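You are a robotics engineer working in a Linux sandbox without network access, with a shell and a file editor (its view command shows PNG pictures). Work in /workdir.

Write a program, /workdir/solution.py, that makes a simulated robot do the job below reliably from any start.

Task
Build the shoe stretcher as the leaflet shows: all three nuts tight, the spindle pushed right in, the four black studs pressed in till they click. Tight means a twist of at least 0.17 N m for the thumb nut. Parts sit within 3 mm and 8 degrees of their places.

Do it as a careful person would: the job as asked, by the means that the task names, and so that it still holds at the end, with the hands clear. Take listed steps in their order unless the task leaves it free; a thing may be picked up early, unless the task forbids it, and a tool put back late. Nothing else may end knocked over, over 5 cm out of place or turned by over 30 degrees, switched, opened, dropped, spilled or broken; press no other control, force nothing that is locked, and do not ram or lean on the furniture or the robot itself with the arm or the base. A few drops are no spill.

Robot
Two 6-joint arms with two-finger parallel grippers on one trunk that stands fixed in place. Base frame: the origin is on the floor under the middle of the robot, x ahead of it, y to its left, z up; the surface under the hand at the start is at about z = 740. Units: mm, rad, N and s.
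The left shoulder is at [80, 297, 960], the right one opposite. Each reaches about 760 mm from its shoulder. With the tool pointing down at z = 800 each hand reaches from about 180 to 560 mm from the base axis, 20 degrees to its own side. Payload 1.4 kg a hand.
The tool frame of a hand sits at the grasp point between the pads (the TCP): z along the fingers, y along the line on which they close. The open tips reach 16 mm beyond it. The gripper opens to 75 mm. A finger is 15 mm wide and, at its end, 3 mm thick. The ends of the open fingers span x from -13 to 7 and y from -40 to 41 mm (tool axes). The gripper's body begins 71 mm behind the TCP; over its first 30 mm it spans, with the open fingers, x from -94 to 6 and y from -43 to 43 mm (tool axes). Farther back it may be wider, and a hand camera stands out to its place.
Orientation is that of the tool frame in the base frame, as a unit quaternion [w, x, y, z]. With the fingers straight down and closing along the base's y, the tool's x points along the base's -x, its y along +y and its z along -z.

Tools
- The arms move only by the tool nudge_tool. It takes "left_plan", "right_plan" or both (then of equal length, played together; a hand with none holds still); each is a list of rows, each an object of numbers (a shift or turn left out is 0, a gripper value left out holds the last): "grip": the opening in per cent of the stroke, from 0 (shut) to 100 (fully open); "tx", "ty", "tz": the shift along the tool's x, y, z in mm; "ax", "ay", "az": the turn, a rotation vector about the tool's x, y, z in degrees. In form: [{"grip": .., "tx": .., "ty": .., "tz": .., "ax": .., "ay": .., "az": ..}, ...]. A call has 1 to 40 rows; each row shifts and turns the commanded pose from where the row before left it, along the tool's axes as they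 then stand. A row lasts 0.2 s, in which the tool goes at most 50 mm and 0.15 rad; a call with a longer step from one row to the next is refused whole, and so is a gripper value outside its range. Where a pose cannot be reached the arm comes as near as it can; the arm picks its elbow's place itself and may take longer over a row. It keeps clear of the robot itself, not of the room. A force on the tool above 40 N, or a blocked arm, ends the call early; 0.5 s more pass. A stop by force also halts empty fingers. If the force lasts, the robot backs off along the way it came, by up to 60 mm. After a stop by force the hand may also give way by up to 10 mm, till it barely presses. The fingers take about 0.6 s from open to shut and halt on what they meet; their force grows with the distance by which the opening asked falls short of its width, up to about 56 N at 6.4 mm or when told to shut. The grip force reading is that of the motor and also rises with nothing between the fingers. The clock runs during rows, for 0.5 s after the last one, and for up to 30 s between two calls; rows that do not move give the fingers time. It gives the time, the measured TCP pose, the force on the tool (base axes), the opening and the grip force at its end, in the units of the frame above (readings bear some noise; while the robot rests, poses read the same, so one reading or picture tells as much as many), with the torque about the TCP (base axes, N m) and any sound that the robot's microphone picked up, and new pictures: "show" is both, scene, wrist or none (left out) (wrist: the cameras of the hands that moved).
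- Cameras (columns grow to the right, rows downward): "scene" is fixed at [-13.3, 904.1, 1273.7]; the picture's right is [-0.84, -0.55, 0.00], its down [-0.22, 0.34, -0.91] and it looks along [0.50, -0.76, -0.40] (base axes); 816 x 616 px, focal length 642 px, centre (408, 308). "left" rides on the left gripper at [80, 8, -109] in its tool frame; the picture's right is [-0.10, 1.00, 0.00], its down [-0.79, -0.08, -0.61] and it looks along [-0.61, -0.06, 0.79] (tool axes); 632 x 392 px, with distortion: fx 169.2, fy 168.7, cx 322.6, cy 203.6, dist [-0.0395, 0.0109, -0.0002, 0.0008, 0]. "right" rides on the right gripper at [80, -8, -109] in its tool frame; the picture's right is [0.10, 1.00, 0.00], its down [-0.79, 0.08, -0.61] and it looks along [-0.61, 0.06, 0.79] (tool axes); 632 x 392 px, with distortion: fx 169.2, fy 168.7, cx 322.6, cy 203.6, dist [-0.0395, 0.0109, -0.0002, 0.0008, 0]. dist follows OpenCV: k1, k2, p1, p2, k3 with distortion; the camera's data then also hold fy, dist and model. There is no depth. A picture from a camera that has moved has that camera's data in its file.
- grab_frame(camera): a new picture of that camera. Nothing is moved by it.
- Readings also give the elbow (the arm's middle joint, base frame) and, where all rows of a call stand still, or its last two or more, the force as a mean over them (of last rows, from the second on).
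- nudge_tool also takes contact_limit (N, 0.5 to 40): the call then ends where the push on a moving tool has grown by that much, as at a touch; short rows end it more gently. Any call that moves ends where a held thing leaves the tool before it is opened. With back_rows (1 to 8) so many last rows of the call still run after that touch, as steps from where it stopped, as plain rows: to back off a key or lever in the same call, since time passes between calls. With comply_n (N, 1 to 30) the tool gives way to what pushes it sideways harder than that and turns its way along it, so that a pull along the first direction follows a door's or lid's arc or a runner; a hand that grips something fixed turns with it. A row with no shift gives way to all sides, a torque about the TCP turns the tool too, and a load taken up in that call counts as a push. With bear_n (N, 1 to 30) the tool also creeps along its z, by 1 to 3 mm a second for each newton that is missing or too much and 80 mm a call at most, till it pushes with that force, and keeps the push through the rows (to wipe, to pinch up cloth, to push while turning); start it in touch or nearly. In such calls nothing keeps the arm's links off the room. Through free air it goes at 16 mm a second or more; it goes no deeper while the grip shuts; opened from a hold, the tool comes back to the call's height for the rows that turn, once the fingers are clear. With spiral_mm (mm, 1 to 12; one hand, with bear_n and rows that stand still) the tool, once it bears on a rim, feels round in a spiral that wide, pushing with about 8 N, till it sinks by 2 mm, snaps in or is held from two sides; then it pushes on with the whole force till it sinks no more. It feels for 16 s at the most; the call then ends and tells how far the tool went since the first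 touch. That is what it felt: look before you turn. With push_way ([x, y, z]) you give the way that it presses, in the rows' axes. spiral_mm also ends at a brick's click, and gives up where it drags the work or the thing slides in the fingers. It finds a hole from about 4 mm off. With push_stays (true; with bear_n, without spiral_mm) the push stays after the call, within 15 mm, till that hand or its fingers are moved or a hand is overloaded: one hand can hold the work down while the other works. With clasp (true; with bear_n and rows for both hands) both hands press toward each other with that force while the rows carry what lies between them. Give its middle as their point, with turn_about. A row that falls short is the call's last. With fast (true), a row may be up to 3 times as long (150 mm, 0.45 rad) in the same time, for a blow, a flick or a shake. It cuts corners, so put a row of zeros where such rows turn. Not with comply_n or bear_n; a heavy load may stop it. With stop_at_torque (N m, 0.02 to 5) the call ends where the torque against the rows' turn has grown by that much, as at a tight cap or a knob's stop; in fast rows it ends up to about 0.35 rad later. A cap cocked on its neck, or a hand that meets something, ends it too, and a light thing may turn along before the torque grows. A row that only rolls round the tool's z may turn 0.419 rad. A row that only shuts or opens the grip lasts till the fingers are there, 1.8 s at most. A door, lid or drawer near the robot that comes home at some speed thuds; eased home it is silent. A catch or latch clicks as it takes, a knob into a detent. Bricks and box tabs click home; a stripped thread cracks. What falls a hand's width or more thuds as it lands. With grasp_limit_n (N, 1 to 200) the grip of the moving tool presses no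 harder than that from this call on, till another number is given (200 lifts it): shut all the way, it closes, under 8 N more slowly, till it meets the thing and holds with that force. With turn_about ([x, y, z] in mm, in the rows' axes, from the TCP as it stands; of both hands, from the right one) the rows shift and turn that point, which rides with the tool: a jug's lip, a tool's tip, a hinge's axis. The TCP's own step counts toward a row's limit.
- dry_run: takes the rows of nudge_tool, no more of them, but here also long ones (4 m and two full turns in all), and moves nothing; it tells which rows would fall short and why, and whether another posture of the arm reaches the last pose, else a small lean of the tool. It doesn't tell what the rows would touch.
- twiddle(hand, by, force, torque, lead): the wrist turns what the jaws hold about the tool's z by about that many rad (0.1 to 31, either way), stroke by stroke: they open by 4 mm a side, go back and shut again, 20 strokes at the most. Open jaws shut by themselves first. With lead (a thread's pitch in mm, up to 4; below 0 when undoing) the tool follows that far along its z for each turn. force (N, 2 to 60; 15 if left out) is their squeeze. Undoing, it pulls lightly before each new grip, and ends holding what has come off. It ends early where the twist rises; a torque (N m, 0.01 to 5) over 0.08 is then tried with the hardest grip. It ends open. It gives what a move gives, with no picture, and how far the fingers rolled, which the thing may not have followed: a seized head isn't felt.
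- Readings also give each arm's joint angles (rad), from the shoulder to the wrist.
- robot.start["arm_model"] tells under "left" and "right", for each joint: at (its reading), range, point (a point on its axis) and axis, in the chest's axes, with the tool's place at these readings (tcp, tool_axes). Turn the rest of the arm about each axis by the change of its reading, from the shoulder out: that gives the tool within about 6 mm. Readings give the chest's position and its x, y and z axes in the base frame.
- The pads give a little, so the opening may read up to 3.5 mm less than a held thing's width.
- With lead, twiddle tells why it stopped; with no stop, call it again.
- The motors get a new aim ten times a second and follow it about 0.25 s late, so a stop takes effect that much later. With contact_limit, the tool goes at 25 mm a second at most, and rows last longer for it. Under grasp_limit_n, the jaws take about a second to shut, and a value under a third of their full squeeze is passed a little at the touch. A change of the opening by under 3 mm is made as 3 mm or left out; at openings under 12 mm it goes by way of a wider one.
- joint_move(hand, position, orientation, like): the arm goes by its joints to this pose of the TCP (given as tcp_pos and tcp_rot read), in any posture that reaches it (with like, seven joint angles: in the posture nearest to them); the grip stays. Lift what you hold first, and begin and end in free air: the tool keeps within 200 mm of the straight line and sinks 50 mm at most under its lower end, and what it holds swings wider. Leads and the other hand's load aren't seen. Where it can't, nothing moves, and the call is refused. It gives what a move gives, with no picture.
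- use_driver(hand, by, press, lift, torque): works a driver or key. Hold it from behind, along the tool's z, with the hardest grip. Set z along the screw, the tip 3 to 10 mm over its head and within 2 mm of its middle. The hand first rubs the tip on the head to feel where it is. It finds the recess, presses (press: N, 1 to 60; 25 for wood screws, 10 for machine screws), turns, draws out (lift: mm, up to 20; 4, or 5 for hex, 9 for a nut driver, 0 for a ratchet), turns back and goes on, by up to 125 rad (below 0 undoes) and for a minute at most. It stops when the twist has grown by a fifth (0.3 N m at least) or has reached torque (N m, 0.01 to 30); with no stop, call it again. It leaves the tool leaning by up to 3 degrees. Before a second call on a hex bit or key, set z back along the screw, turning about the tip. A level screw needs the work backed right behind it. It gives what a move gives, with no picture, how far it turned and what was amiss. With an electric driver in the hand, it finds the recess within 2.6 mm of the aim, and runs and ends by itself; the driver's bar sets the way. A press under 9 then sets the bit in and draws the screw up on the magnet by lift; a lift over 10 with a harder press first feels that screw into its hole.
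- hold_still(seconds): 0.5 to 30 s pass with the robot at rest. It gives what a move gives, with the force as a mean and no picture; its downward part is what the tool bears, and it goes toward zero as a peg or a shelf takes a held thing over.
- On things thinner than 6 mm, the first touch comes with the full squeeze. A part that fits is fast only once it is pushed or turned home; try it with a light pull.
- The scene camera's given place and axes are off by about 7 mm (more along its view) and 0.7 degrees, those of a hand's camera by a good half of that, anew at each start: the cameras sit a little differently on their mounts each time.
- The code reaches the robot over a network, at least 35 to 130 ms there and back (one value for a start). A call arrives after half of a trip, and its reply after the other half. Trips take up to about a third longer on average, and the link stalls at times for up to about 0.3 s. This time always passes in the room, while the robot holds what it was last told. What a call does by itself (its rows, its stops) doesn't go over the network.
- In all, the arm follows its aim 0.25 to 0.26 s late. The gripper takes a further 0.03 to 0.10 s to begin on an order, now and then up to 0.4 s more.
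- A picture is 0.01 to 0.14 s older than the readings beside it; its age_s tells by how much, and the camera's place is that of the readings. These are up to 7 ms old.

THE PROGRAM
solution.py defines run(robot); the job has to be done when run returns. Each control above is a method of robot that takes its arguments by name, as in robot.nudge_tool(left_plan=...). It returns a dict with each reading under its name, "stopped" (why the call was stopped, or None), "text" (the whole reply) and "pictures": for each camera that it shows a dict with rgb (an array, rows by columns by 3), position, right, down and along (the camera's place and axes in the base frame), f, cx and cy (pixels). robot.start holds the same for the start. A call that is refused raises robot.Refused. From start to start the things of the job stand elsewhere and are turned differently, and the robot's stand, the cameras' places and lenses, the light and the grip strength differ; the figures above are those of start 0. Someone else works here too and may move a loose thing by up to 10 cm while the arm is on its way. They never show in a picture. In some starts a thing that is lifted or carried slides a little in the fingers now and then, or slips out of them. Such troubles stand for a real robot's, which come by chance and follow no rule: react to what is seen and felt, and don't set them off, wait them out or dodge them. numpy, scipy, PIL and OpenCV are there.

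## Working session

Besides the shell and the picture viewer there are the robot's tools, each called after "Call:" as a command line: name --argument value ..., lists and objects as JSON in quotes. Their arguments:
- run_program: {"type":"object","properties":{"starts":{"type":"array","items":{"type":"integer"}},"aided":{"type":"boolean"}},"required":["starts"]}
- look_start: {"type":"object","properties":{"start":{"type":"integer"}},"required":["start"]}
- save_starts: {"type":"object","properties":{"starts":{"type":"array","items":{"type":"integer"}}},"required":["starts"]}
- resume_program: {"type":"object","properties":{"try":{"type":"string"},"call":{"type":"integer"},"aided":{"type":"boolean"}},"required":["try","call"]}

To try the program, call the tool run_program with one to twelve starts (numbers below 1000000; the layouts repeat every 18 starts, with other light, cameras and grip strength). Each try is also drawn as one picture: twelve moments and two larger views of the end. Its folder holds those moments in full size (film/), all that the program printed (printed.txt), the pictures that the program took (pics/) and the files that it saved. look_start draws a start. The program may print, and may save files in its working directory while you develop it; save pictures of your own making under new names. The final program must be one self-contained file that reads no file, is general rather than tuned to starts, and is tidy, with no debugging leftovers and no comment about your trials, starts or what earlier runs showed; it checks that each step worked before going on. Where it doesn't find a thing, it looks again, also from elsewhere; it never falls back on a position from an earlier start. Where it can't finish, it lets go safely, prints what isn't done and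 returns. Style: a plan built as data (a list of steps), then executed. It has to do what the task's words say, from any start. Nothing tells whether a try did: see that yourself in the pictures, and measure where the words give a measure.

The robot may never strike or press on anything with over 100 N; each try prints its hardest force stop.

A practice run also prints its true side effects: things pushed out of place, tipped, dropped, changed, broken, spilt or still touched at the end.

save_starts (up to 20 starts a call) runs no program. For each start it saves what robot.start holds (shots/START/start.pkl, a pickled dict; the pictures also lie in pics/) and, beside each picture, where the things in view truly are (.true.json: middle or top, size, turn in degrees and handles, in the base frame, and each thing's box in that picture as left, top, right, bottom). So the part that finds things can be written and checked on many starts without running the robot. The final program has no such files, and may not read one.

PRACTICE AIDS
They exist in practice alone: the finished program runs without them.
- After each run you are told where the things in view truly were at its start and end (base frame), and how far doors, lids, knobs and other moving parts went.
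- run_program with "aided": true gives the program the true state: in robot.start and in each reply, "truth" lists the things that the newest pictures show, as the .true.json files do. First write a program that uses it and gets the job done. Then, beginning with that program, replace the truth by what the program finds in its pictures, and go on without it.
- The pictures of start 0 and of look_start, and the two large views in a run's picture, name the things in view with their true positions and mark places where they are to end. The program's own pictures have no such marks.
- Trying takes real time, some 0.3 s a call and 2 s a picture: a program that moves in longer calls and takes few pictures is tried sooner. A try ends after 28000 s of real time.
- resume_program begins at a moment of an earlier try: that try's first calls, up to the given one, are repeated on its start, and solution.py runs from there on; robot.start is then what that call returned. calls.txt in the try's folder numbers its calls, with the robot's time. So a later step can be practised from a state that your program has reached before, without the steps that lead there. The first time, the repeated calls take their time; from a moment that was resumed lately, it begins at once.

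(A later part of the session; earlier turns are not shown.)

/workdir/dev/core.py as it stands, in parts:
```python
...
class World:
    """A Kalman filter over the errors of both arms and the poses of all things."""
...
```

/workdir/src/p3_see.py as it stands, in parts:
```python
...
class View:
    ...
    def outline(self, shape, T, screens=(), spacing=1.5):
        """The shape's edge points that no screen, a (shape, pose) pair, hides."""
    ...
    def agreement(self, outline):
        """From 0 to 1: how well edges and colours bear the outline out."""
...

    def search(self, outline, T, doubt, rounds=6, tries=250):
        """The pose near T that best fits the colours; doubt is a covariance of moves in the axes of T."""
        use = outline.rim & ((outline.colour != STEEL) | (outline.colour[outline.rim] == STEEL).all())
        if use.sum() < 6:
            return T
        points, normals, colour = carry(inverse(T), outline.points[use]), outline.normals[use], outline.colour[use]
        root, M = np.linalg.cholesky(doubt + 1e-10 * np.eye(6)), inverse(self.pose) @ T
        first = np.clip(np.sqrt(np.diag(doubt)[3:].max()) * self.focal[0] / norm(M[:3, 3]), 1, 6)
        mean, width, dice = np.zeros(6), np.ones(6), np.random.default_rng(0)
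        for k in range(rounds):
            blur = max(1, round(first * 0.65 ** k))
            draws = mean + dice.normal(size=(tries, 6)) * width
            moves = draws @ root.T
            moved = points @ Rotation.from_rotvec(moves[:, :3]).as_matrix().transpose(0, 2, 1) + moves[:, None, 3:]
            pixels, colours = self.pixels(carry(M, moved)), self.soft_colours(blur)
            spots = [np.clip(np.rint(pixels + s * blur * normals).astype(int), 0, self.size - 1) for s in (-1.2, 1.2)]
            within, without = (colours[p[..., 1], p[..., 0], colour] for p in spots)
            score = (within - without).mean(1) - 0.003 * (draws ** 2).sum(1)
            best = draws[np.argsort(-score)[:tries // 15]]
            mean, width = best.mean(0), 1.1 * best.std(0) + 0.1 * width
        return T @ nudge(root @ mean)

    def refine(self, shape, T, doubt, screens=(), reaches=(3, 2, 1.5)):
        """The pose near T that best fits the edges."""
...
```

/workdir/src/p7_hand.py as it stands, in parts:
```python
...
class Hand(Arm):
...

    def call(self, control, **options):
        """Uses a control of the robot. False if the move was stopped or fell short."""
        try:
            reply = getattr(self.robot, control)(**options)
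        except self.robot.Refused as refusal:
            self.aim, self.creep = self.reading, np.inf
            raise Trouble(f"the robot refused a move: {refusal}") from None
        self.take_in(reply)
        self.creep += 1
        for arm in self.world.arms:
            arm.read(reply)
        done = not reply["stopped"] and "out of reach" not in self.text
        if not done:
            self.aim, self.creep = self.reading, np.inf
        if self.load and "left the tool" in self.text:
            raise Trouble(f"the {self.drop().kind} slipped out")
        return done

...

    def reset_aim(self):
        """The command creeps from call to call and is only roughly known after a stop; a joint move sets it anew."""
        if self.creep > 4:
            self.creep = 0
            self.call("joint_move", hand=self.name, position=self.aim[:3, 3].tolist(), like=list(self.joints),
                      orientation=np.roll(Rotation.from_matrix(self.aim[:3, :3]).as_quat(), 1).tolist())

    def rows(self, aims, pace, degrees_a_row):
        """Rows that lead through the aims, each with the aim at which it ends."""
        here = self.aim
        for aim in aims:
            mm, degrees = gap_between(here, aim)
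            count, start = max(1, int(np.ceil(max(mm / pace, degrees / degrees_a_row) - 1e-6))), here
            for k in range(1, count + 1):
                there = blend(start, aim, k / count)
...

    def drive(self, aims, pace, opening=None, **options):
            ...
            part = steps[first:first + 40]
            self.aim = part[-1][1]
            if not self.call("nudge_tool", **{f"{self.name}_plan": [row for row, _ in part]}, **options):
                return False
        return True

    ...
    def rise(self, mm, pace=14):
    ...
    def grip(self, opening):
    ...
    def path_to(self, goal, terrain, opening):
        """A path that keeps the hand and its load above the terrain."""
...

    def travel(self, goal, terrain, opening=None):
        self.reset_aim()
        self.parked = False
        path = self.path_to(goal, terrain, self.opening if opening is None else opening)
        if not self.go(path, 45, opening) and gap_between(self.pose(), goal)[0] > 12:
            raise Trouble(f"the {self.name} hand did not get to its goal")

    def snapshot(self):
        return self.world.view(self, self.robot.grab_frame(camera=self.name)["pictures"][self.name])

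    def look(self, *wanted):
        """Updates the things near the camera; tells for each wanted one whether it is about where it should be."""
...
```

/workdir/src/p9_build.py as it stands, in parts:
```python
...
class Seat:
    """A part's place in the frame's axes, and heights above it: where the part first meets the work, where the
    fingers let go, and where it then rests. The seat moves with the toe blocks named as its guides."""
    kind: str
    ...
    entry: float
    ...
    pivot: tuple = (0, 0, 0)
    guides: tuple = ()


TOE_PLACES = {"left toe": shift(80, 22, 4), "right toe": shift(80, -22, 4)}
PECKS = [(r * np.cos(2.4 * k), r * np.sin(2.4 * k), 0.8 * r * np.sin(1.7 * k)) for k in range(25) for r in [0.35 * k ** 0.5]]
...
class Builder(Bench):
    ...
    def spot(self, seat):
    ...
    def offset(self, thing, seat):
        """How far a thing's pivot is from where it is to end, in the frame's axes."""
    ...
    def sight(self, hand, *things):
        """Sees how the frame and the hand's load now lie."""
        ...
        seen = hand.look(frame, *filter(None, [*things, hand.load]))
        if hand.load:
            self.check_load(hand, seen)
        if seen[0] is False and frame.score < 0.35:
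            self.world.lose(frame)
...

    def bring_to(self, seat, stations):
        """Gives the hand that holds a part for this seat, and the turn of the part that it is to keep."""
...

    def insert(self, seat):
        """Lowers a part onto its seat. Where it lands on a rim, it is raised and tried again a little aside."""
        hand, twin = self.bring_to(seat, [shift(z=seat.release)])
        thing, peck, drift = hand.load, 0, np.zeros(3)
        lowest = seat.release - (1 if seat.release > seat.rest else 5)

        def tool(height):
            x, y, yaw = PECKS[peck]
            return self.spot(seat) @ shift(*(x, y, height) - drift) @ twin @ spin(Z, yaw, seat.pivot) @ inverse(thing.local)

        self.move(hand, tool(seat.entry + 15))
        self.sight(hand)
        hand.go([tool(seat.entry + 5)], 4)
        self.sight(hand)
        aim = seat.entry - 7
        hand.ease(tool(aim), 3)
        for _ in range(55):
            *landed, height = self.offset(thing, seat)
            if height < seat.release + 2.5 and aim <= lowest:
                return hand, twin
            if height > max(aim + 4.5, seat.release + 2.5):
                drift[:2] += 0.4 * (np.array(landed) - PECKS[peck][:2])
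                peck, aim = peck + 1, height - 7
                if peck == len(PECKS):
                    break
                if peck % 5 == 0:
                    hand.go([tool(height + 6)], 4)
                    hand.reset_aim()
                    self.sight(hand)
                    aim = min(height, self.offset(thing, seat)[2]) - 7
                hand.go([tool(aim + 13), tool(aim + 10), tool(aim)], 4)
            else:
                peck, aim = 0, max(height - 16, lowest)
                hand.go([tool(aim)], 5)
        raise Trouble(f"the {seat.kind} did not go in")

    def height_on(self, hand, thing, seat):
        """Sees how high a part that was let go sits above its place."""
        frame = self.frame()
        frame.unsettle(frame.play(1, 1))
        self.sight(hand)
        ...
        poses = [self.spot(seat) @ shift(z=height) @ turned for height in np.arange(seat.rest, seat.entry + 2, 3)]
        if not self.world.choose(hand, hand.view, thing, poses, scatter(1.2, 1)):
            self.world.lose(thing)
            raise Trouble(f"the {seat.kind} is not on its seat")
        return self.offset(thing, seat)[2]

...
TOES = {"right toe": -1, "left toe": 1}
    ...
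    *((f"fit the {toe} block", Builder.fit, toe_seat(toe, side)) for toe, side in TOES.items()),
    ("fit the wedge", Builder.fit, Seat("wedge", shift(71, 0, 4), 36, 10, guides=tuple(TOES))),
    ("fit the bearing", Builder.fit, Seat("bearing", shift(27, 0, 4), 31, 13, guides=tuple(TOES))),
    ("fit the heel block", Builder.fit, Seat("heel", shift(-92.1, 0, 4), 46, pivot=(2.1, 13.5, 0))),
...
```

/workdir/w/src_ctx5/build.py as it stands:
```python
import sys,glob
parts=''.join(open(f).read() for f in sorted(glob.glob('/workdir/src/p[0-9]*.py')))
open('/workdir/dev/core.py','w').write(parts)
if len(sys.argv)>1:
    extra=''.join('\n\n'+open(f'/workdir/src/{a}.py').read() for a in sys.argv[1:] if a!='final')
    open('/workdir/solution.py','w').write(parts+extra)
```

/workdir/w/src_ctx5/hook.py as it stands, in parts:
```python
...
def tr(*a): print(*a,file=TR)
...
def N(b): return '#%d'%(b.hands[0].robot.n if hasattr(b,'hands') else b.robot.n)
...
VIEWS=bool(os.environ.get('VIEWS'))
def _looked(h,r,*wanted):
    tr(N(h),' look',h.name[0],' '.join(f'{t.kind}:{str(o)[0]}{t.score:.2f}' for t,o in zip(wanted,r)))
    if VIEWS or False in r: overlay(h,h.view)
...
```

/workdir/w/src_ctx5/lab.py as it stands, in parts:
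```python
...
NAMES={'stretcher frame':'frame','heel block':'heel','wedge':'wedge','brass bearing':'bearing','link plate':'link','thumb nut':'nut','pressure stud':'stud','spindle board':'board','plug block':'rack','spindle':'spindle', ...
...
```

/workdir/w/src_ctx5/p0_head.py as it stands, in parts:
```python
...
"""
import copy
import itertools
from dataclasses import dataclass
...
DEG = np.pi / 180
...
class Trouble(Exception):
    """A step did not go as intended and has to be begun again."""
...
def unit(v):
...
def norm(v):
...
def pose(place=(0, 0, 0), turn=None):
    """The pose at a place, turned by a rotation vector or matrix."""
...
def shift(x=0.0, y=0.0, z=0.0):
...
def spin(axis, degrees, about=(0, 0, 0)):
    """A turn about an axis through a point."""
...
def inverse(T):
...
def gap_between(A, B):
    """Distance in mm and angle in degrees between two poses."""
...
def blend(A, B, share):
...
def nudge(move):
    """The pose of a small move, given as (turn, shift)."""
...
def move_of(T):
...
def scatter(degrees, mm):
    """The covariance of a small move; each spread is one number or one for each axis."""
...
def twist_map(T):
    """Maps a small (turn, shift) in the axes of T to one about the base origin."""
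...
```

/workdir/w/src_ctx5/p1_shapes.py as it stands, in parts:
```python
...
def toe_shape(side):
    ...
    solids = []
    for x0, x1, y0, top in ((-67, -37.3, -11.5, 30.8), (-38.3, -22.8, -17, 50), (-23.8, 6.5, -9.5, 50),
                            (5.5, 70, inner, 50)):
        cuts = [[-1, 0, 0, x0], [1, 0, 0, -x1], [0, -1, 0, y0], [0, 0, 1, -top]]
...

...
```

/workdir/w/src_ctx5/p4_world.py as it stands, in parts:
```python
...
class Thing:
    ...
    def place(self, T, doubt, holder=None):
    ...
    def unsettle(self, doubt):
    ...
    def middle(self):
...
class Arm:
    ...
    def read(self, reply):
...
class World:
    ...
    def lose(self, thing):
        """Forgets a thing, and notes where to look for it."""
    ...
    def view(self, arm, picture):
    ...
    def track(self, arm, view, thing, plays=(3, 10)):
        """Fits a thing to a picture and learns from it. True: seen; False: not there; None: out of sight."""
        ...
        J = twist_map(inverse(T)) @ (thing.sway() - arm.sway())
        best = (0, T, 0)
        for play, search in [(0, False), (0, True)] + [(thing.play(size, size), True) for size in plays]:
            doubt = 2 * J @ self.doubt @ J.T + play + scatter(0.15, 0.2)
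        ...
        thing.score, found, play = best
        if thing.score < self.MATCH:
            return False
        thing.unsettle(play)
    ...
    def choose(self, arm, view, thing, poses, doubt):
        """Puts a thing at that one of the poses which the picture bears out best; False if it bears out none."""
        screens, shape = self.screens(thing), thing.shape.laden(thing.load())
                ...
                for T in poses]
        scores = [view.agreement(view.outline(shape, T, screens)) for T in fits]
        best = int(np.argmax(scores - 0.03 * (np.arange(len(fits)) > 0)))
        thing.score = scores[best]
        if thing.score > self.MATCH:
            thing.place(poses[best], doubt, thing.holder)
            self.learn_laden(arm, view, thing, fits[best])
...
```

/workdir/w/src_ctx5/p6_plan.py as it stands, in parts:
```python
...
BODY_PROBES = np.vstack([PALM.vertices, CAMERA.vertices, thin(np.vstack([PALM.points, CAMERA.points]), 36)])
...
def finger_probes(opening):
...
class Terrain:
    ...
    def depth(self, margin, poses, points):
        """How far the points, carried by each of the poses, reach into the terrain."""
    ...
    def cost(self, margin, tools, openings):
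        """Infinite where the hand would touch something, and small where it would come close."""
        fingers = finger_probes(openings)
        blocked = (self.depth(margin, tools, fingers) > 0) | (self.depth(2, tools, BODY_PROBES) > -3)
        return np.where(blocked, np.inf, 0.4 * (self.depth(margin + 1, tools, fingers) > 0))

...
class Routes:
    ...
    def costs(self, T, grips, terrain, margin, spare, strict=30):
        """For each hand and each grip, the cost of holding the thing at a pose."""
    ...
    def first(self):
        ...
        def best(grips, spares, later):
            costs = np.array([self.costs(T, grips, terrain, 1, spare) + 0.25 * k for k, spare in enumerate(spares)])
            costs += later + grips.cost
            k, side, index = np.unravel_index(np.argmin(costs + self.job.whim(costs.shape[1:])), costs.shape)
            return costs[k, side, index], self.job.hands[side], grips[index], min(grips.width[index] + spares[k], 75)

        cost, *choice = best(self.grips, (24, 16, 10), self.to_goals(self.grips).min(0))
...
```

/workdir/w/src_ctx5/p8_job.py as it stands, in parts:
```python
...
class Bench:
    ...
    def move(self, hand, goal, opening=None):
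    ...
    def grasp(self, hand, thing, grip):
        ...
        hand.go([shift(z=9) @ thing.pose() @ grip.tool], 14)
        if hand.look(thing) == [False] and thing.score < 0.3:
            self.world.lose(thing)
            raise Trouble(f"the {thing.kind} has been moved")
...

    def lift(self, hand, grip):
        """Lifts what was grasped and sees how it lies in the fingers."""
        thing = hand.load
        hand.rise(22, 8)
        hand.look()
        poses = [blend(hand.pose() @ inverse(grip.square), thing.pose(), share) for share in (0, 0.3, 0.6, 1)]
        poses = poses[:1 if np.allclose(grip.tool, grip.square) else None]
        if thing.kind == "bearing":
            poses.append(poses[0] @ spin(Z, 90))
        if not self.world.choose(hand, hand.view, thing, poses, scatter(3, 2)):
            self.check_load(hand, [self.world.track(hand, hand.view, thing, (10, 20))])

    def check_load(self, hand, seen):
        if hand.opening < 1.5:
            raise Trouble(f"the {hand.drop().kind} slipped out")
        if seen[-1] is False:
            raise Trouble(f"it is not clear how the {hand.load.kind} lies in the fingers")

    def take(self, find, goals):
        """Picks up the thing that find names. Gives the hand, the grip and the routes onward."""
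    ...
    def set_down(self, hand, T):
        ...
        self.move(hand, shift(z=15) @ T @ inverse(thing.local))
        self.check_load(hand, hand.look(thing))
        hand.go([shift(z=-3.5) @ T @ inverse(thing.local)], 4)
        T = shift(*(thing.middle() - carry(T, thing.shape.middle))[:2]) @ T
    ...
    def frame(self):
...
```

```bash
cd /workdir; export OMP_NUM_THREADS=1 OPENBLAS_NUM_THREADS=1; python - <<'EOF'
def sub(p,*pairs):
    s=open(p).read()
    for a,b in pairs:
        if isinstance(a,tuple):
            i=s.index(a[0]); j=s.index(a[1],i) if a[1] else len(s); s=s[:i]+b+s[j:]
        else:
            assert s.count(a)==1,(p,a,s.count(a)); s=s.replace(a,b)
    open(p,'w').write(s)
import inspect
open('dev/ed.py','w').write('''def sub(p,*pairs):
    p='/workdir/src/'+p; s=open(p).read()
    for a,b in pairs:
        if isinstance(a,tuple):
            i=s.index(a[0]); j=s.index(a[1],i) if a[1] else len(s); s=s[:i]+b+s[j:]
        else:
            assert s.count(a)==1,(p,a,s.count(a)); s=s.replace(a,b)
    open(p,'w').write(s)
''')
sub('src/p1_shapes.py',('''((-67, -37.3, -11.5, 30.8), (-38.3, -22.8, -17, 50), (-23.8, 6.5, -9.5, 50),
                            (5.5, 70, inner, 50)):''','''((-67, -37.3, -11.5, 30.8), (-41.4, -37.3, -17, 30.8), (-38.3, -22.8, -17, 50),
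                            (-23.8, 6.5, -9.5, 50), (5.5, 70, inner, 50)):'''))
sub('src/p3_see.py',('''    def search(self''','''    def support(self, outline):
        """How much of the picture speaks for an outline."""
        return max(self.agreement(outline) - 0.15, 0) * outline.weight.sum()

    def search(self'''))
sub('src/p4_world.py',
(('        best = (0, T, 0)\n','        if thing.score < self.MATCH:\n            return False'),'''        best = (-1, 0, T, 0)
        for play, search, odds in [(0, False, 1), (0, True, 0.95)] + [(thing.play(k, k), True, 0.8) for k in plays]:
            doubt = 2 * J @ self.doubt @ J.T + play + scatter(0.15, 0.2)
            found = view.refine(shape, view.search(outline, T, doubt) if search else T, doubt, screens)
            fitted = view.outline(shape, found, screens)
            if odds * view.support(fitted) > best[0]:
                best = (odds * view.support(fitted), view.agreement(fitted), found, play)
            if best[1] > self.MATCH + 0.2:
                break
        _, thing.score, found, play = best
'''),
('''"""Puts a thing at that one of the poses which the picture bears out best; False if it bears out none."""''','''"""Puts a thing at the first of the poses, or at one that the picture bears out clearly better; False if none."""'''),
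(('        scores = [view.agreement(view.outline(shape, T, screens)) for T in fits]','        if thing.score > self.MATCH:\n            thing.place'),'''        outlines = [view.outline(shape, T, screens) for T in fits]
        best = int(np.argmax([view.support(outline) * (0.8 if k else 1) for k, outline in enumerate(outlines)]))
        thing.score = view.agreement(outlines[best])
'''))
sub('src/p7_hand.py',
(('    def reset_aim','    def rows('),'''    def reset_aim(self):
        """The command creeps from call to call and is only roughly known after a stop; a joint move sets it anew."""
        if self.creep > 4:
            with contextlib.suppress(Trouble):
                self.call("joint_move", hand=self.name, position=self.aim[:3, 3].tolist(), like=list(self.joints),
                          orientation=np.roll(Rotation.from_matrix(self.aim[:3, :3]).as_quat(), 1).tolist())
                self.creep = 0

'''),
('''            self.aim, self.creep = self.reading, np.inf
            raise Trouble(f"the robot refused''','''            raise Trouble(f"the robot refused'''),
('''            self.aim = part[-1][1]
            if not self.call("nudge_tool", **{f"{self.name}_plan": [row for row, _ in part]}, **options):
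                return False
''','''            if not self.call("nudge_tool", part[-1][1], **{f"{self.name}_plan": [row for row, _ in part]}, **options):
                return False
'''),
('''    def call(self, control, **options):
        """Uses a control of the robot. False if the move was stopped or fell short."""''','''    def call(self, control, aim, **options):
        """Uses a control of the robot to get to an aim. False if the move was stopped or fell short."""'''),
('''self.call("joint_move", hand=self.name, position=self.aim[:3, 3].tolist(), like=list(self.joints),
                          orientation=np.roll(Rotation.from_matrix(self.aim[:3, :3]).as_quat(), 1).tolist())''',
'''self.call("joint_move", self.aim, hand=self.name, position=self.aim[:3, 3].tolist(), like=list(self.joints),
                          orientation=np.roll(Rotation.from_matrix(self.aim[:3, :3]).as_quat(), 1).tolist())'''),
('''        self.creep += 1
''',''),
('''        if not done:
            self.aim, self.creep = self.reading, np.inf
''','''        self.aim, self.creep = (aim, self.creep + 1) if done else (self.reading, np.inf)
'''),
(('    def travel(','    def snapshot'),'''    def travel(self, goal, terrain, opening=None):
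        self.parked = False
        for _ in range(3):
            self.reset_aim()
            path = self.path_to(goal, terrain, self.opening if opening is None else opening)
            if self.go(path, 45, opening) or gap_between(self.pose(), goal)[0] < 12:
                return
        raise Trouble(f"the {self.name} hand did not get to its goal")

'''))
sub('src/p0_head.py',('import copy\n','import contextlib\nimport copy\n'))
sub('src/p6_plan.py',
('''        fingers = finger_probes(openings)
        blocked = (self.depth(margin, tools, fingers) > 0) | (self.depth(2, tools, BODY_PROBES) > -3)
''','''        fingers = finger_probes(openings)
        blocked = (self.depth(margin, tools, fingers) > 0) | (self.depth(2, tools, BODY_PROBES) > -3)
'''),
('''            costs += later + grips.cost
''','''            costs += later + grips.cost
            for spare in range(6, max(spares), 10):
                costs[np.array(spares) > spare] += self.costs(T, grips, self.terrain, 0, spare) * 1e-3
'''))
sub('src/p8_job.py',
(('    def lift(self','    def take('),'''    def lift(self, hand, grip):
        """Lifts what was grasped and sees how it lies in the fingers, which square and centre it between them."""
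        thing, square = hand.load, inverse(grip.square)
        if thing.kind == "bearing" and (hand.opening > 20.4) != (grip.width > 20.4):
            square, thing.local = square @ spin(Z, 90), thing.local @ spin(Z, 90)
        hand.rise(22, 8)
        if np.allclose(grip.tool, grip.square):
            local = nudge(move_of(thing.local @ inverse(square)) * (0, 1, 0, 1, 0, 1)) @ square
            lever = twist_map(inverse(local))
            thing.place(hand.pose() @ local, lever @ scatter((1.5, 0.7, 2), 0.7) @ lever.T, hand)
            hand.look(thing)
        else:
            hand.look()
            poses = [blend(hand.pose() @ square, thing.pose(), share) for share in (0, 0.3, 0.6, 1)]
            if not self.world.choose(hand, hand.view, thing, poses, scatter(3, 2)):
                self.world.track(hand, hand.view, thing, (10, 20))

'''),
('''        self.check_load(hand, hand.look(thing))
''','''        hand.look(thing)
'''))
sub('src/p7_hand.py',('''        if self.load and "left the tool" in self.text:''','''        if self.load and ("left the tool" in self.text or self.opening < 1.5):'''))
sub('src/p9_build.py',
('''        if hand.load:
            self.check_load(hand, seen)
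''',''),
('''    fingers let go, and where it then rests. The seat moves with the toe blocks named as its guides."""''',
'''    fingers let go, and where it then rests. The seat moves with the toe blocks named as its guides. A pocket has
    a corner, given as a direction, into which the part is slid."""'''),
('''    guides: tuple = ()
''','''    guides: tuple = ()
    corner: tuple = None
'''),
(('    def insert(self','    def height_on'),'''    def insert(self, seat):
        """Lowers a part onto its seat. Where it lands on a rim, it is raised and tried again."""
        hand, twin = self.bring_to(seat, [shift(z=seat.release), shift(z=seat.entry)])
        thing, drift, height = hand.load, np.zeros(3), seat.entry
        lowest = seat.release - (1 if seat.release > seat.rest else 5)

        def tool(height, aside=shift()):
            return self.spot(seat) @ shift(*height * Z - drift) @ aside @ twin @ inverse(thing.local)

        def go(pace, *tools):
            if not hand.go(tools, pace):
                raise Trouble(f"the hand cannot follow with the {seat.kind}")
            return self.offset(thing, seat)

        self.move(hand, tool(height + 16))
        self.sight(hand)
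        go(4, tool(height + 6))
        self.sight(hand)
        drift += 0.75 * (self.offset(thing, seat) - (height + 6) * Z)
        for attempt, (x, y, yaw) in enumerate(PECKS):
            aim = height - 7
            if attempt % 6 == 5:
                go(5, tool(height + 8))
                hand.reset_aim()
                self.sight(hand)
            if seat.corner and height > seat.entry - 3:
                way = unit(seat.corner) * (1, (-1) ** attempt, 1)
                lean = spin(np.cross(Z, way), 5)
                back, on = shift(*-2.5 * way) @ lean, shift(*5 * way)
                go(4, tool(height + 8), tool(height + 6, back), tool(height - 3, back))
                go(2, tool(height - 3, on @ lean), tool(aim, on))
                self.frame().unsettle(self.frame().play(1, 1.5))
                self.sight(hand)
                height = self.offset(thing, seat)[2]
            else:
                aside = shift(x, y) @ spin(Z, yaw, seat.pivot)
                *landed, height = go(5, *[tool(height + 8), tool(height + 5, aside)][:2 * attempt], tool(aim, aside))
                drift[:2] += 0.3 * (np.array(landed) - (x, y)) * (height > aim + 4.5)
            while height < max(aim + 4.5, seat.release + 2.5) and aim > lowest:
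                aim = max(min(height - 16, aim - 4), lowest)
                height = go(5, tool(aim))[2]
            if height < seat.release + 2.5:
                return hand, twin
        raise Trouble(f"the {seat.kind} did not go in")

'''),
('''poses, scatter(1.2, 1)):
            self.world.lose(thing)
            raise Trouble(f"the {seat.kind} is not on its seat")''','''poses, scatter(1, 0.6)):
            self.world.lose(thing)
            raise Trouble(f"the {seat.kind} is not on its seat")'''),
('''Seat("wedge", shift(71, 0, 4), 36, 10, guides=tuple(TOES))''','''Seat("wedge", shift(71, 0, 4), 36, 10, guides=tuple(TOES), corner=(-3, 4, 0))'''),
('''Seat("bearing", shift(27, 0, 4), 31, 13, guides=tuple(TOES))''','''Seat("bearing", shift(27, 0, 4), 31, 13, guides=tuple(TOES), corner=(2, 4, 0))'''))
sub('src/hook.py',
('''def _looked(h,r,*wanted):
    tr(N(h),' look',h.name[0],' '.join(f'{t.kind}:{str(o)[0]}{t.score:.2f}' for t,o in zip(wanted,r)))''','''def miss(h,t):
    c=[u for u in h.robot.truth if NAMES.get(u['name'])==t.kind]
    if not c or t is not h.load: return ''
    u=min(c,key=lambda u:norm(t.middle()-u['centre'])); T=t.pose()
    return ' (dz%.0f tilt%.0f/%.0f)'%(t.middle()[2]-u['centre'][2],np.arccos(min(abs(T[2,2]),1))/DEG if t.kind!='spindle' else np.arcsin(T[2,0])/DEG,u['tilt'])
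def _looked(h,r,*wanted):
    tr(N(h),' look',h.name[0],' '.join(f'{t.kind}:{str(o)[0]}{t.score:.2f}'+miss(h,t) for t,o in zip(wanted,r)))'''))
EOF
grep -n "check_load" src/p*.py; cd src; python build.py lab hook; cd ../dev; timeout 500 python plan1.py 2 6 2>&1 | tail -30 | cut -c1-150
```

```text
2 6s beari:l15 >(530,220,-90) frame:l0 >(300,0,-90) right:r0 left :r0 wedge:l0 beari:l0 heel:l0 link:l0 nut:r0 s200 nut:r0 s200 nut:r0 s200 spind:l0 s
6 6s frame:r15 >(410,60,-82) right:r0 left :r15 wedge:l0 >(310,-50,120) wedge:r0 beari:l0 heel:l15 link:l0 nut:l0 s200 nut:r0 s200 nut:r0 >(310,-10,15
```

Call:
run_program --starts '[2,1,6,17]' --aided true

```text
start 2: the program ran to its end; ended at 1044 s after 728 calls; force stops 0; side effects: st stud is still touched; picture: runs/021_start2/film.png
truly, at the start (base frame, mm): stretcher frame middle [317.0, -83.0, 766.0], turned -145.0 degrees; left toe block middle [466.0, -279.0, 758.0], turned -94.0 degrees; right toe block middle [398.0, -293.0, 758.0], turned -94.0 degrees; brass bearing middle [231.0, 43.0, 755.0], turned -143.0 degrees; wedge middle [252.0, 250.0, 760.0], turned 16.0 degrees; heel block middle [307.0, 354.0, 757.0], turned -64.0 degrees; link plate middle [412.0, 89.0, 760.0], turned 7.0 degrees; spindle middle [463.0, 175.0, 764.0], turned -83.0 degrees; pressure stud middle [199.0, -232.0, 758.0], turned -66.0 degrees; pressure stud middle [214.0, -265.0, 758.0], turned -66.0 degrees; pressure stud middle [228.0, -298.0, 758.0], turned -66.0 degrees; pressure stud middle [243.0, -330.0, 758.0], turned -66.0 degrees; thumb nut middle [329.0, -205.0, 747.0], turned -92.0 degrees; thumb nut middle [337.0, -253.0, 747.0], turned -27.0 degrees; thumb nut middle [332.0, -363.0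, 747.0], turned -6.0 degrees; plug block middle [221.0, -281.0, 747.0], turned -66.0 degrees
truly, at the end (base frame, mm): stretcher frame middle [314.0, -17.0, 766.0], turned -82.0 degrees; left toe block middle [347.0, -93.0, 762.0], turned -82.0 degrees; right toe block middle [304.0, -99.0, 762.0], turned -83.0 degrees; brass bearing middle [318.0, -44.0, 759.0], turned -82.0 degrees; heel block middle [301.0, 74.0, 761.0], turned -82.0 degrees; spindle middle [308.0, 29.0, 758.0], turned -82.0 degrees; pressure stud middle [228.0, -502.0, 934.0], turned -117.0 degrees; pressure stud middle [213.0, -265.0, 758.0], turned -66.0 degrees; pressure stud middle [228.0, -297.0, 758.0], turned -66.0 degrees; pressure stud middle [243.0, -330.0, 758.0], turned -66.0 degrees; thumb nut middle [342.0, -40.0, 786.0], turned -111.0 degrees; thumb nut middle [315.0, 74.0, 785.0], turned -24.0 degrees; black plug middle [212.0, -598.0, 746.0], turned -90.0 degrees; red plug middle [302.0, -590.0, 747.0], turned -90.0 degrees; plug block middle [220.0, -281.0, 747.0], turned -66.0 degrees; spindle board middle [419.0, 161.0, 753.0], turned -83.0 degrees
#209 fit the bearing : the bearing did not go in
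#726 press the rear stud into the right toe block : a stud did not click
#726 press the rear stud into the right toe block : there is nowhere to take the stud
#726 press the rear stud into the right toe block : there is nowhere to take the stud
#726 press the rear stud into the right toe block : there is nowhere to take the stud
#726 press the rear stud into the right toe block : there is nowhere to take the stud
#726 press the rear stud into the right toe block : there is nowhere to take the stud
NOT DONE from press the rear stud into the right toe block
While withdrawing: there is nowhere to take the stud.
t 1043.7 calls 728 cpu 106

start 1: the program ran to its end; ended at 312 s after 177 calls; force stops 0; side effects: none; picture: runs/021_start1/film.png
truly, at the start (base frame, mm): stretcher frame middle [328.0, 138.0, 766.0], turned -178.0 degrees; left toe block middle [563.0, -359.0, 758.0], turned -82.0 degrees; right toe block middle [448.0, -304.0, 758.0], turned -87.0 degrees; brass bearing middle [370.0, 43.0, 755.0], turned -62.0 degrees; wedge middle [283.0, 206.0, 760.0], turned 104.0 degrees; heel block middle [458.0, -39.0, 757.0], turned -155.0 degrees; link plate middle [528.0, 137.0, 760.0], turned 8.0 degrees; spindle middle [577.0, 224.0, 764.0], turned -82.0 degrees; pressure stud middle [237.0, -305.0, 758.0], turned -85.0 degrees; pressure stud middle [241.0, -340.0, 758.0], turned -85.0 degrees; pressure stud middle [244.0, -376.0, 758.0], turned -85.0 degrees; pressure stud middle [247.0, -412.0, 758.0], turned -85.0 degrees; thumb nut middle [348.0, -224.0, 747.0], turned -131.0 degrees; thumb nut middle [278.0, -235.0, 747.0], turned -63.0 degrees; thumb nut middle [380.0, -408.0, 747.0], turned -80.0 degrees; plug block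 middle [242.0, -358.0, 747.0], turned -85.0 degrees
truly, at the end (base frame, mm): stretcher frame middle [293.0, -15.0, 766.0], turned -91.0 degrees; left toe block middle [313.0, -96.0, 762.0], turned -90.0 degrees; right toe block middle [270.0, -95.0, 762.0], turned -91.0 degrees; brass bearing middle [293.0, -42.0, 759.0], turned -91.0 degrees; wedge middle [292.0, -87.0, 764.0], turned -91.0 degrees; heel block middle [458.0, -39.0, 757.0], turned -155.0 degrees; link plate middle [528.0, 137.0, 760.0], turned 8.0 degrees; spindle middle [577.0, 224.0, 764.0], turned -82.0 degrees; pressure stud middle [237.0, -305.0, 758.0], turned -85.0 degrees; pressure stud middle [241.0, -340.0, 758.0], turned -85.0 degrees; pressure stud middle [244.0, -376.0, 758.0], turned -85.0 degrees; pressure stud middle [247.0, -412.0, 758.0], turned -85.0 degrees; thumb nut middle [348.0, -224.0, 747.0], turned -131.0 degrees; thumb nut middle [278.0, -235.0, 747.0], turned -63.0 degrees; thumb nut middle [380.0, -408.0, 747.0], turned -80.0 degrees; plug block middle [242.0, -358.0, 747.0], turned -85.0 degrees
#152 fit the bearing : the bearing did not go right down
#162 fit the bearing : the fingers did not close properly on the bearing
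#167 fit the bearing : there is no way to bring the bearing
#169 fit the bearing : there is no way to bring the bearing
#171 fit the bearing : there is no way to bring the bearing
#173 fit the bearing : there is no way to bring the bearing
NOT DONE from fit the bearing
t 311.9 calls 177 cpu 51

start 6: the program ran to its end; ended at 733 s after 421 calls; force stops 0; side effects: none; picture: runs/021_start6/film.png
truly, at the start (base frame, mm): stretcher frame middle [461.0, 3.0, 766.0], turned 123.0 degrees; left toe block middle [561.0, -212.0, 758.0], turned -68.0 degrees; right toe block middle [426.0, -194.0, 758.0], turned -77.0 degrees; brass bearing middle [318.0, 16.0, 755.0], turned 46.0 degrees; wedge middle [283.0, 298.0, 760.0], turned 121.0 degrees; heel block middle [364.0, 222.0, 757.0], turned 110.0 degrees; link plate middle [502.0, 293.0, 760.0], turned 8.0 degrees; spindle middle [552.0, 379.0, 764.0], turned -82.0 degrees; pressure stud middle [242.0, -156.0, 758.0], turned -94.0 degrees; pressure stud middle [240.0, -192.0, 758.0], turned -94.0 degrees; pressure stud middle [238.0, -228.0, 758.0], turned -94.0 degrees; pressure stud middle [235.0, -264.0, 758.0], turned -94.0 degrees; thumb nut middle [254.0, -78.0, 747.0], turned -112.0 degrees; thumb nut middle [352.0, -148.0, 747.0], turned -157.0 degrees; thumb nut middle [469.0, -382.0, 747.0], turned 157.0 degrees; plug block middle [239.0, -210.0, 747.0], turned -94.0 degrees
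truly, at the end (base frame, mm): stretcher frame middle [414.0, 285.0, 776.0], turned 175.0 degrees; left toe block middle [333.0, 271.0, 765.0], turned 176.0 degrees; right toe block middle [337.0, 314.0, 765.0], turned 176.0 degrees; brass bearing middle [388.0, 288.0, 767.0], turned -4.0 degrees; wedge middle [343.0, 291.0, 767.0], turned 177.0 degrees; heel block middle [368.0, 348.0, 757.0], turned 87.0 degrees; link plate middle [529.0, 295.0, 750.0], turned 10.0 degrees; spindle middle [553.0, 380.0, 764.0], turned -82.0 degrees; pressure stud middle [240.0, -192.0, 758.0], turned -94.0 degrees; pressure stud middle [238.0, -228.0, 758.0], turned -94.0 degrees; pressure stud middle [235.0, -264.0, 758.0], turned -94.0 degrees; thumb nut middle [254.0, -78.0, 747.0], turned -112.0 degrees; thumb nut middle [352.0, -148.0, 747.0], turned -157.0 degrees; thumb nut middle [469.0, -382.0, 747.0], turned 157.0 degrees; black plug middle [262.0, -548.0, 746.0], turned -90.0 degrees; red plug middle [352.0, -540.0, 747.0], turned -90.0 degrees
#171 fit the bearing : the bearing did not go right down
#180 fit the bearing : the fingers did not close properly on the bearing
#250 fit the bearing : not found: bearing
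#305 fit the bearing : not found: bearing
#361 fit the bearing : not found: bearing
#417 fit the bearing : not found: bearing
NOT DONE from fit the bearing
t 732.6 calls 421 cpu 112

start 17: the program ran to its end; ended at 842 s after 381 calls; force stops 0; side effects: none; picture: runs/021_start17/film.png
truly, at the start (base frame, mm): stretcher frame middle [427.0, 1.0, 766.0], turned 24.0 degrees; left toe block middle [607.0, -265.0, 758.0], turned -107.0 degrees; right toe block middle [491.0, -349.0, 758.0], turned -91.0 degrees; brass bearing middle [299.0, 217.0, 755.0], turned 163.0 degrees; wedge middle [348.0, 223.0, 760.0], turned 73.0 degrees; heel block middle [275.0, 129.0, 757.0], turned 161.0 degrees; link plate middle [512.0, 160.0, 760.0], turned 11.0 degrees; spindle middle [556.0, 250.0, 764.0], turned -79.0 degrees; pressure stud middle [290.0, -169.0, 758.0], turned -82.0 degrees; pressure stud middle [295.0, -205.0, 758.0], turned -82.0 degrees; pressure stud middle [300.0, -240.0, 758.0], turned -82.0 degrees; pressure stud middle [305.0, -276.0, 758.0], turned -82.0 degrees; thumb nut middle [466.0, -201.0, 747.0], turned -96.0 degrees; thumb nut middle [361.0, -195.0, 747.0], turned 145.0 degrees; thumb nut middle [415.0, -336.0, 747.0], turned -41.0 degrees; plug block middle [298.0, -222.0, 747.0], turned -82.0 degrees
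truly, at the end (base frame, mm): stretcher frame middle [399.0, 16.0, 766.0], turned -81.0 degrees; left toe block middle [439.0, -155.0, 758.0], turned -176.0 degrees; right toe block middle [391.0, -66.0, 762.0], turned -81.0 degrees; brass bearing middle [299.0, 217.0, 755.0], turned 163.0 degrees; wedge middle [348.0, 223.0, 760.0], turned 73.0 degrees; heel block middle [275.0, 129.0, 757.0], turned 161.0 degrees; link plate middle [512.0, 160.0, 760.0], turned 11.0 degrees; spindle middle [556.0, 250.0, 764.0], turned -79.0 degrees; pressure stud middle [290.0, -169.0, 758.0], turned -82.0 degrees; pressure stud middle [295.0, -205.0, 758.0], turned -82.0 degrees; pressure stud middle [300.0, -240.0, 758.0], turned -82.0 degrees; pressure stud middle [305.0, -276.0, 758.0], turned -82.0 degrees; thumb nut middle [466.0, -201.0, 747.0], turned -96.0 degrees; thumb nut middle [361.0, -195.0, 747.0], turned 145.0 degrees; thumb nut middle [415.0, -336.0, 747.0], turned -41.0 degrees; black plug middle [312.0, -648.0, 746.0], turned -90.0 degrees
#85 fit the left toe block : the left toe slipped out
#144 fit the left toe block : not found: left toe
#202 fit the left toe block : not found: left toe
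#261 fit the left toe block : not found: left toe
#319 fit the left toe block : not found: left toe
#377 fit the left toe block : not found: left toe
NOT DONE from fit the left toe block
t 842.4 calls 381 cpu 153
```

```bash
cd /workdir; cat > dev/t.sh <<'EOF'
#!/bin/bash
# t.sh run from to : trace lines between call numbers, compact
awk -v a=$2 -v b=$3 '{n=$1; if($1=="===")n=$2; sub("#","",n); if(n+0>=a&&n+0<=b)print}' /workdir/runs/$1/trace.txt | sed 's/  */ /g; s/\[ /[/g; s/ \]/]/g; s/\. / /g; s/\.\]/]/g' | cut -c1-${4:-140}
EOF
chmod +x dev/t.sh; dev/t.sh 021_start1 105 167;
```

```text
#105 look l wedge:T0.87 (dz-1 tilt0/1)
#108 look l frame:T0.73 wedge:T0.77 (dz-1 tilt0/0)
#109 F[-0 1 -0] Mz0.01 w23.0 lag[-0.1 1.6 -2.1] off [1.7 0.4 44.3] yaw-90
#110 look l frame:T0.74 wedge:T0.77 (dz-2 tilt0/0)
#111 F[1 -2 4] Mz-0.02 w23.0 lag[0.5 -0.5 -5.2] off [-1.4 -2.1 36.3] yaw-90
#112 F[-0 1 2] Mz-0.01 w23.0 lag[-0 -0.5 -8.3] off [-4.8 3.9 35.7] yaw-90
#113 look l frame:T0.75 wedge:T0.67 (dz-2 tilt1/1)
#114 F[2 -3 5] Mz-0.01 w23.0 lag[-0 -1.5 -5.9] off [-1.6 1.9 36.7] yaw-90
#115 F[-2 4 2] Mz0.00 w23.0 lag[-3.8 1.7 -7.9] off [-2.5 1.2 35.2] yaw-90
#116 look l frame:T0.73 wedge:T0.74 (dz-2 tilt2/2)
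#117 F[2 -2 4] Mz-0.02 w23.0 lag[1.2 -0.3 -6.2] off [-0.5 -3.2 37.1] yaw-90
#118 F[2 -4 2] Mz-0.02 w23.0 lag[1.4 1.7 -9.1] off [-2.2 2.6 36.2] yaw-90
#119 look l frame:T0.73 wedge:T0.75 (dz-2 tilt1/1)
#120 F[-0 -1 4] Mz-0.01 w23.0 lag[0.7 -1.5 -5.5] off [-1.8 1.2 36.3] yaw-90
#121 F[-2 6 3] Mz-0.01 w23.0 lag[-2.6 1.9 -7.9] off [-2.2 -0.2 35.2] yaw-90
#122 look l frame:T0.71 wedge:T0.76 (dz-2 tilt2/2)
#123 F[-2 3 2] Mz-0.02 w23.0 lag[-1 1.5 -4.2] off [1.2 -0.8 35] yaw-90
#124 F[-1 4 0] Mz-0.04 w23.0 lag[1.9 3.8 0.3] off [-0.3 1.5 26.6] yaw-90
#125 look l frame:T0.68 wedge:T0.74 (dz-1 tilt1/2)
#126 F[1 -2 -0] Mz0.03 w23.0 lag[0 2.3 -0.7] off [0.9 0 9.2] yaw-90
#127 F[-0 1 0] Mz-0.02 w23.0 lag[0.2 2.3 -1.2] off [1 -0.3 8.5] yaw-90
#130 look l frame:T0.67
#130 choose wedge True 0.68 moved [-0.3 0.5 0.1 0.3 0.2 0.2]
#130 rests wedge [0.3 0.1 0.2] frame [303 4 740] y-90
=== #130 t216 cpu28 fit the bearing 0
#130 plan bearing [381 47 740] y119 right [381 47 777] z[0 0 -1] yaw119 skew0 w20 o44
#134 look r bearing:T0.89
#134 observe ['bearing', 'nut'] False beari0.89 nut0.00 nut0.00 nut0.00
#136 look r bearing:T0.83
#138 grasped bearing F[-2 -4 0] Mz-0.02 w19.3 lag[-0.9 1.4 -0.1] off [0.2 1.1 1.4]
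#140 look r bearing:T0.73 (dz-1 tilt1/1)
#143 look r frame:T0.73 bearing:T0.76 (dz-1 tilt0/1)
#144 F[1 -0 -0] Mz-0.01 w19.3 lag[-0.4 -0.6 0.1] off [-1.2 0.4 37] yaw91
#145 look r frame:T0.73 bearing:T0.75 (dz-0 tilt0/1)
#146 F[1 1 2] Mz-0.01 w19.3 lag[-0.8 -0.9 -2.5] off [-1.9 -1.8 30.7] yaw91
#147 F[-0 0 -1] Mz-0.02 w19.3 lag[2.3 -1.3 2.7] off [1 1.2 21.5] yaw91
#148 look r frame:T0.71 bearing:T0.69 (dz-0 tilt1/1)
#149 F[-0 -0 0] Mz0.00 w19.3 lag[-0 -0.8 -1.3] off [-0.6 -0.6 13.6] yaw91
#152 look r frame:T0.73
#152 choose bearing True 0.85 moved [0.1 -1.3 0.2 -1.5 -0 5.4]
#152 rests bearing [1.5 0.1 5.4] frame [303 3 740] y-90
#152 SETBACK the bearing did not go right down
=== #152 t254 cpu32 fit the bearing 1
#153 F[-1 -1 -0] Mz0.02 w39.3 lag[-0.8 1.1 1.3] off [1.5 0.1 5.4] yaw91
#154 F[0 0 -2] Mz0.03 w39.3 lag[-0 1.7 2.6] off [1.5 0.1 5.4] yaw91
#154 plan bearing [303 -26 749] y90 left [303 -20 788] z[0.1 -0.5 -0.9] yaw0 skew30 w22 o72
#158 look l bearing:T0.65
#160 look l bearing:T0.75
#162 SETBACK the fingers did not close properly on the bearing
=== #162 t277 cpu36 fit the bearing 2
#164 plan bearing [302 -24 748] y90 left [304 -17 786] z[-0.1 -0.5 -0.9] yaw-0 skew30 w22 o72
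#167 look l bearing:T0.62
#167 SETBACK there is no way to bring the bearing
=== #167 t285 cpu43 fit the bearing 3
```

```bash
cd /workdir; dev/t.sh 021_start6 160 195 | grep -v "^#[0-9]* F"; python - <<'EOF'
import cv2,numpy as np,glob
print(glob.glob('runs/021_start1/v/*'),glob.glob('runs/021_start6/v/*')[:5])
EOF
python dev/pic.py 021_start1 152 158 021_start6 171 177 -c 250,90,400,230 -s 3.2 -w 2
```

```text
#162 look l frame:T0.69 bearing:T0.71 (dz-2 tilt0/1)
#164 look l frame:T0.69 bearing:T0.78 (dz-1 tilt0/1)
#167 look l frame:T0.69 bearing:T0.73 (dz-1 tilt1/1)
#171 look l frame:T0.67
#171 choose bearing True 0.55 moved [0.1 -0.4 -0 -0.4 -0.7 12.2]
#171 rests bearing [0.3 0.6 12.2] frame [409 72 740] y-82
#171 SETBACK the bearing did not go right down
=== #171 t250 cpu35 fit the bearing 1
#173 plan bearing [413 46 756] y97 left [413 45 796] z[-0 0 -1] yaw7 skew0 w22 o46
#176 look l bearing:T0.70
#178 look l bearing:T0.73
#180 SETBACK the fingers did not close properly on the bearing
=== #180 t262 cpu37 fit the bearing 2
#182 plan bearing [408 46 754] y97 left [411 50 790] z[-0.3 -0.3 -0.9] yaw7 skew15 w22 o72
#185 look l bearing:T0.59
#187 look l bearing:T0.52
#189 grasped bearing F[2 -1 1] Mz-0.01 w4.2 lag[2.3 0.5 -6.4] off [4.6 -0.3 -3.4]
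#191 look l 
#191 choose bearing False 0.09 moved [-13.6 0.5 -6.7 -3.5 -6.6 -4.3]
#191 set_down bearing [400 310 740] y60
#194 look l bearing:F0.02 (dz11 tilt1/6)
['runs/021_start1/v/0034.jpg', 'runs/021_start1/v/0084.jpg', 'runs/021_start1/v/0057.jpg', 'runs/021_start1/v/0134.jpg'] ['runs/021_start6/v/0338.jpg', 'runs/021_start6/v/0034.jpg', 'runs/021_start6/v/0248.jpg', 'runs/021_start6/v/0380.jpg', 'runs/021_start6/v/0333.jpg']
```

View /workdir/w/a.jpg

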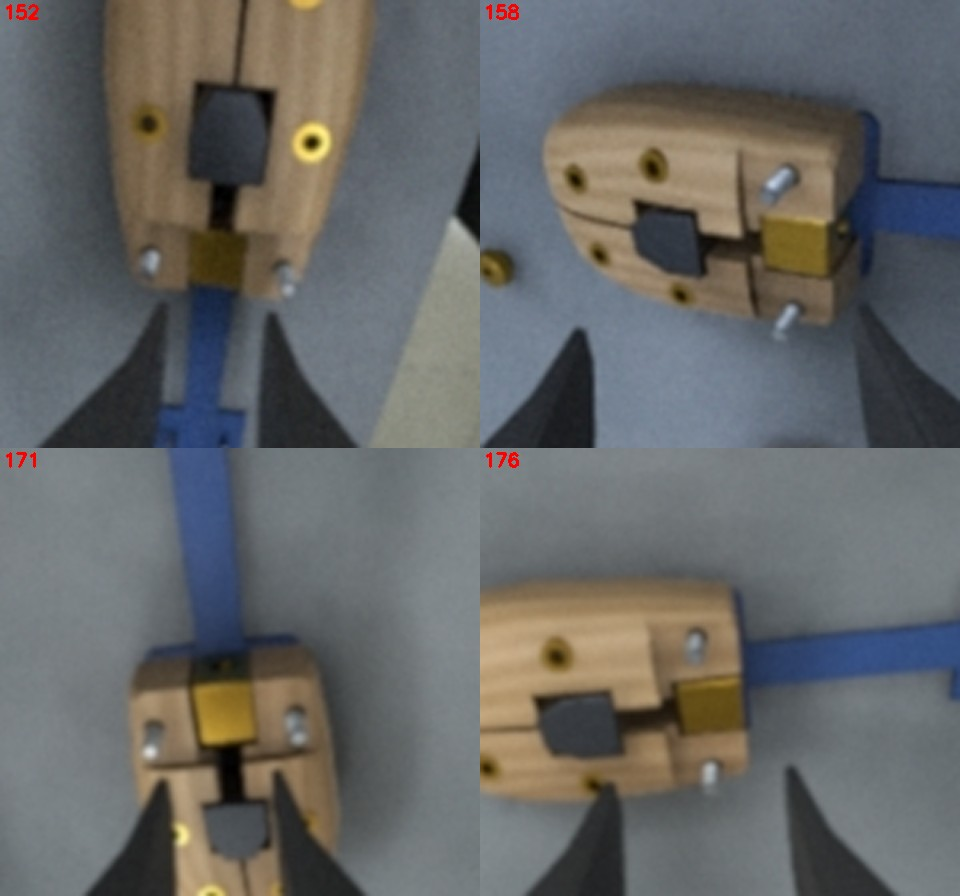

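```bash
cd /workdir; export OMP_NUM_THREADS=1; cat > w/x.py <<'EOF'
oc=World.choose
def ch(s,arm,view,thing,poses,doubt):
    screens, shape = s.screens(thing), thing.shape
    o=''
    for T in poses[:6]:
        F=view.refine(shape, view.search(view.outline(shape, T, screens), T, doubt, 4, 150), doubt, screens); ol=view.outline(shape,F,screens)
        o+=' %.2f/%d'%(view.agreement(ol),ol.weight.sum())
    print(arm.robot.n,thing.kind,o)
    return oc(s,arm,view,thing,poses,doubt)
World.choose=ch
EOF
(python dev/rp.py 021_start2 0 w/x.py > w/o2.txt 2>&1 &  sed 's#/w/rp#/w/rp2#g' dev/rp.py > w/rp2.py; sed -i 's/^World.choose=ch/World.choose=ch\nSTOP_AT=6; ATTEMPTS=1/' w/x.py; python w/rp2.py 021_start1 0 w/x.py; python w/rp2.py 021_start6 0 w/x.py; wait); cat w/o2.txt | cut -c1-100;  grep === runs/021_start2/trace.txt
```

```text
54 right toe  0.82/404 0.79/406 0.70/410 0.54/416 0.38/423 0.23/434
79 left toe  0.85/400 0.78/401 0.54/410 0.49/415 0.43/424 0.32/430
130 wedge  0.68/75 0.68/75 0.64/79 0.62/81 0.39/83 0.18/87
152 bearing  0.75/60 0.79/65 0.85/65 0.45/68 0.30/71 0.28/74
#152 fit the bearing : the bearing did not go right down
NOT DONE from fit the bearing
t 267.0 calls 156 cpu 43
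57 right toe  0.84/430 0.78/431 0.48/435 0.19/443 0.14/449 0.18/454
95 left toe  0.86/411 0.77/410 0.56/420 0.49/426 0.46/432 0.32/429
150 wedge  0.55/72 0.56/75 0.55/78 0.53/78 0.31/80 0.16/84
171 bearing  0.23/102 0.39/102 0.35/98 0.40/102 0.55/107 0.52/88
#171 fit the bearing : the bearing did not go right down
NOT DONE from fit the bearing
t 257.6 calls 175 cpu 58
74 right toe  0.88/431 0.82/448 0.66/454 0.39/458 0.25/463 0.22/474
99 left toe  0.88/429 0.83/431 0.63/438 0.48/448 0.40/449 0.24/453
123 wedge  0.70/76 0.76/76 0.69/78 0.62/82 0.53/84 0.30/88
#209 fit the bearing : the bearing did not go in
NOT DONE from fit the bearing
t 356.0 calls 217 cpu 60
=== #0 t0 cpu1 look over the table 0
=== #38 t79 cpu14 lay the frame 0
=== #53 t100 cpu15 fit the right toe block 0
=== #74 t130 cpu19 fit the left toe block 0
=== #99 t162 cpu22 fit the wedge 0
=== #123 t196 cpu25 fit the bearing 0
=== #209 t345 cpu38 fit the bearing 1
=== #236 t377 cpu44 fit the heel block 0
=== #261 t414 cpu46 fit the link plate 0
=== #279 t434 cpu49 tighten the right nut 0
=== #418 t614 cpu60 tighten the left nut 0
=== #548 t786 cpu74 tighten the heel nut 0
=== #663 t942 cpu84 push the spindle in 0
=== #700 t994 cpu96 press the rear stud into the right toe block 0
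=== #726 t1030 cpu100 press the rear stud into the right toe block 1
=== #726 t1030 cpu101 press the rear stud into the right toe block 2
=== #726 t1030 cpu102 press the rear stud into the right toe block 3
=== #726 t1030 cpu103 press the rear stud into the right toe block 4
=== #726 t1030 cpu104 press the rear stud into the right toe block 5
```

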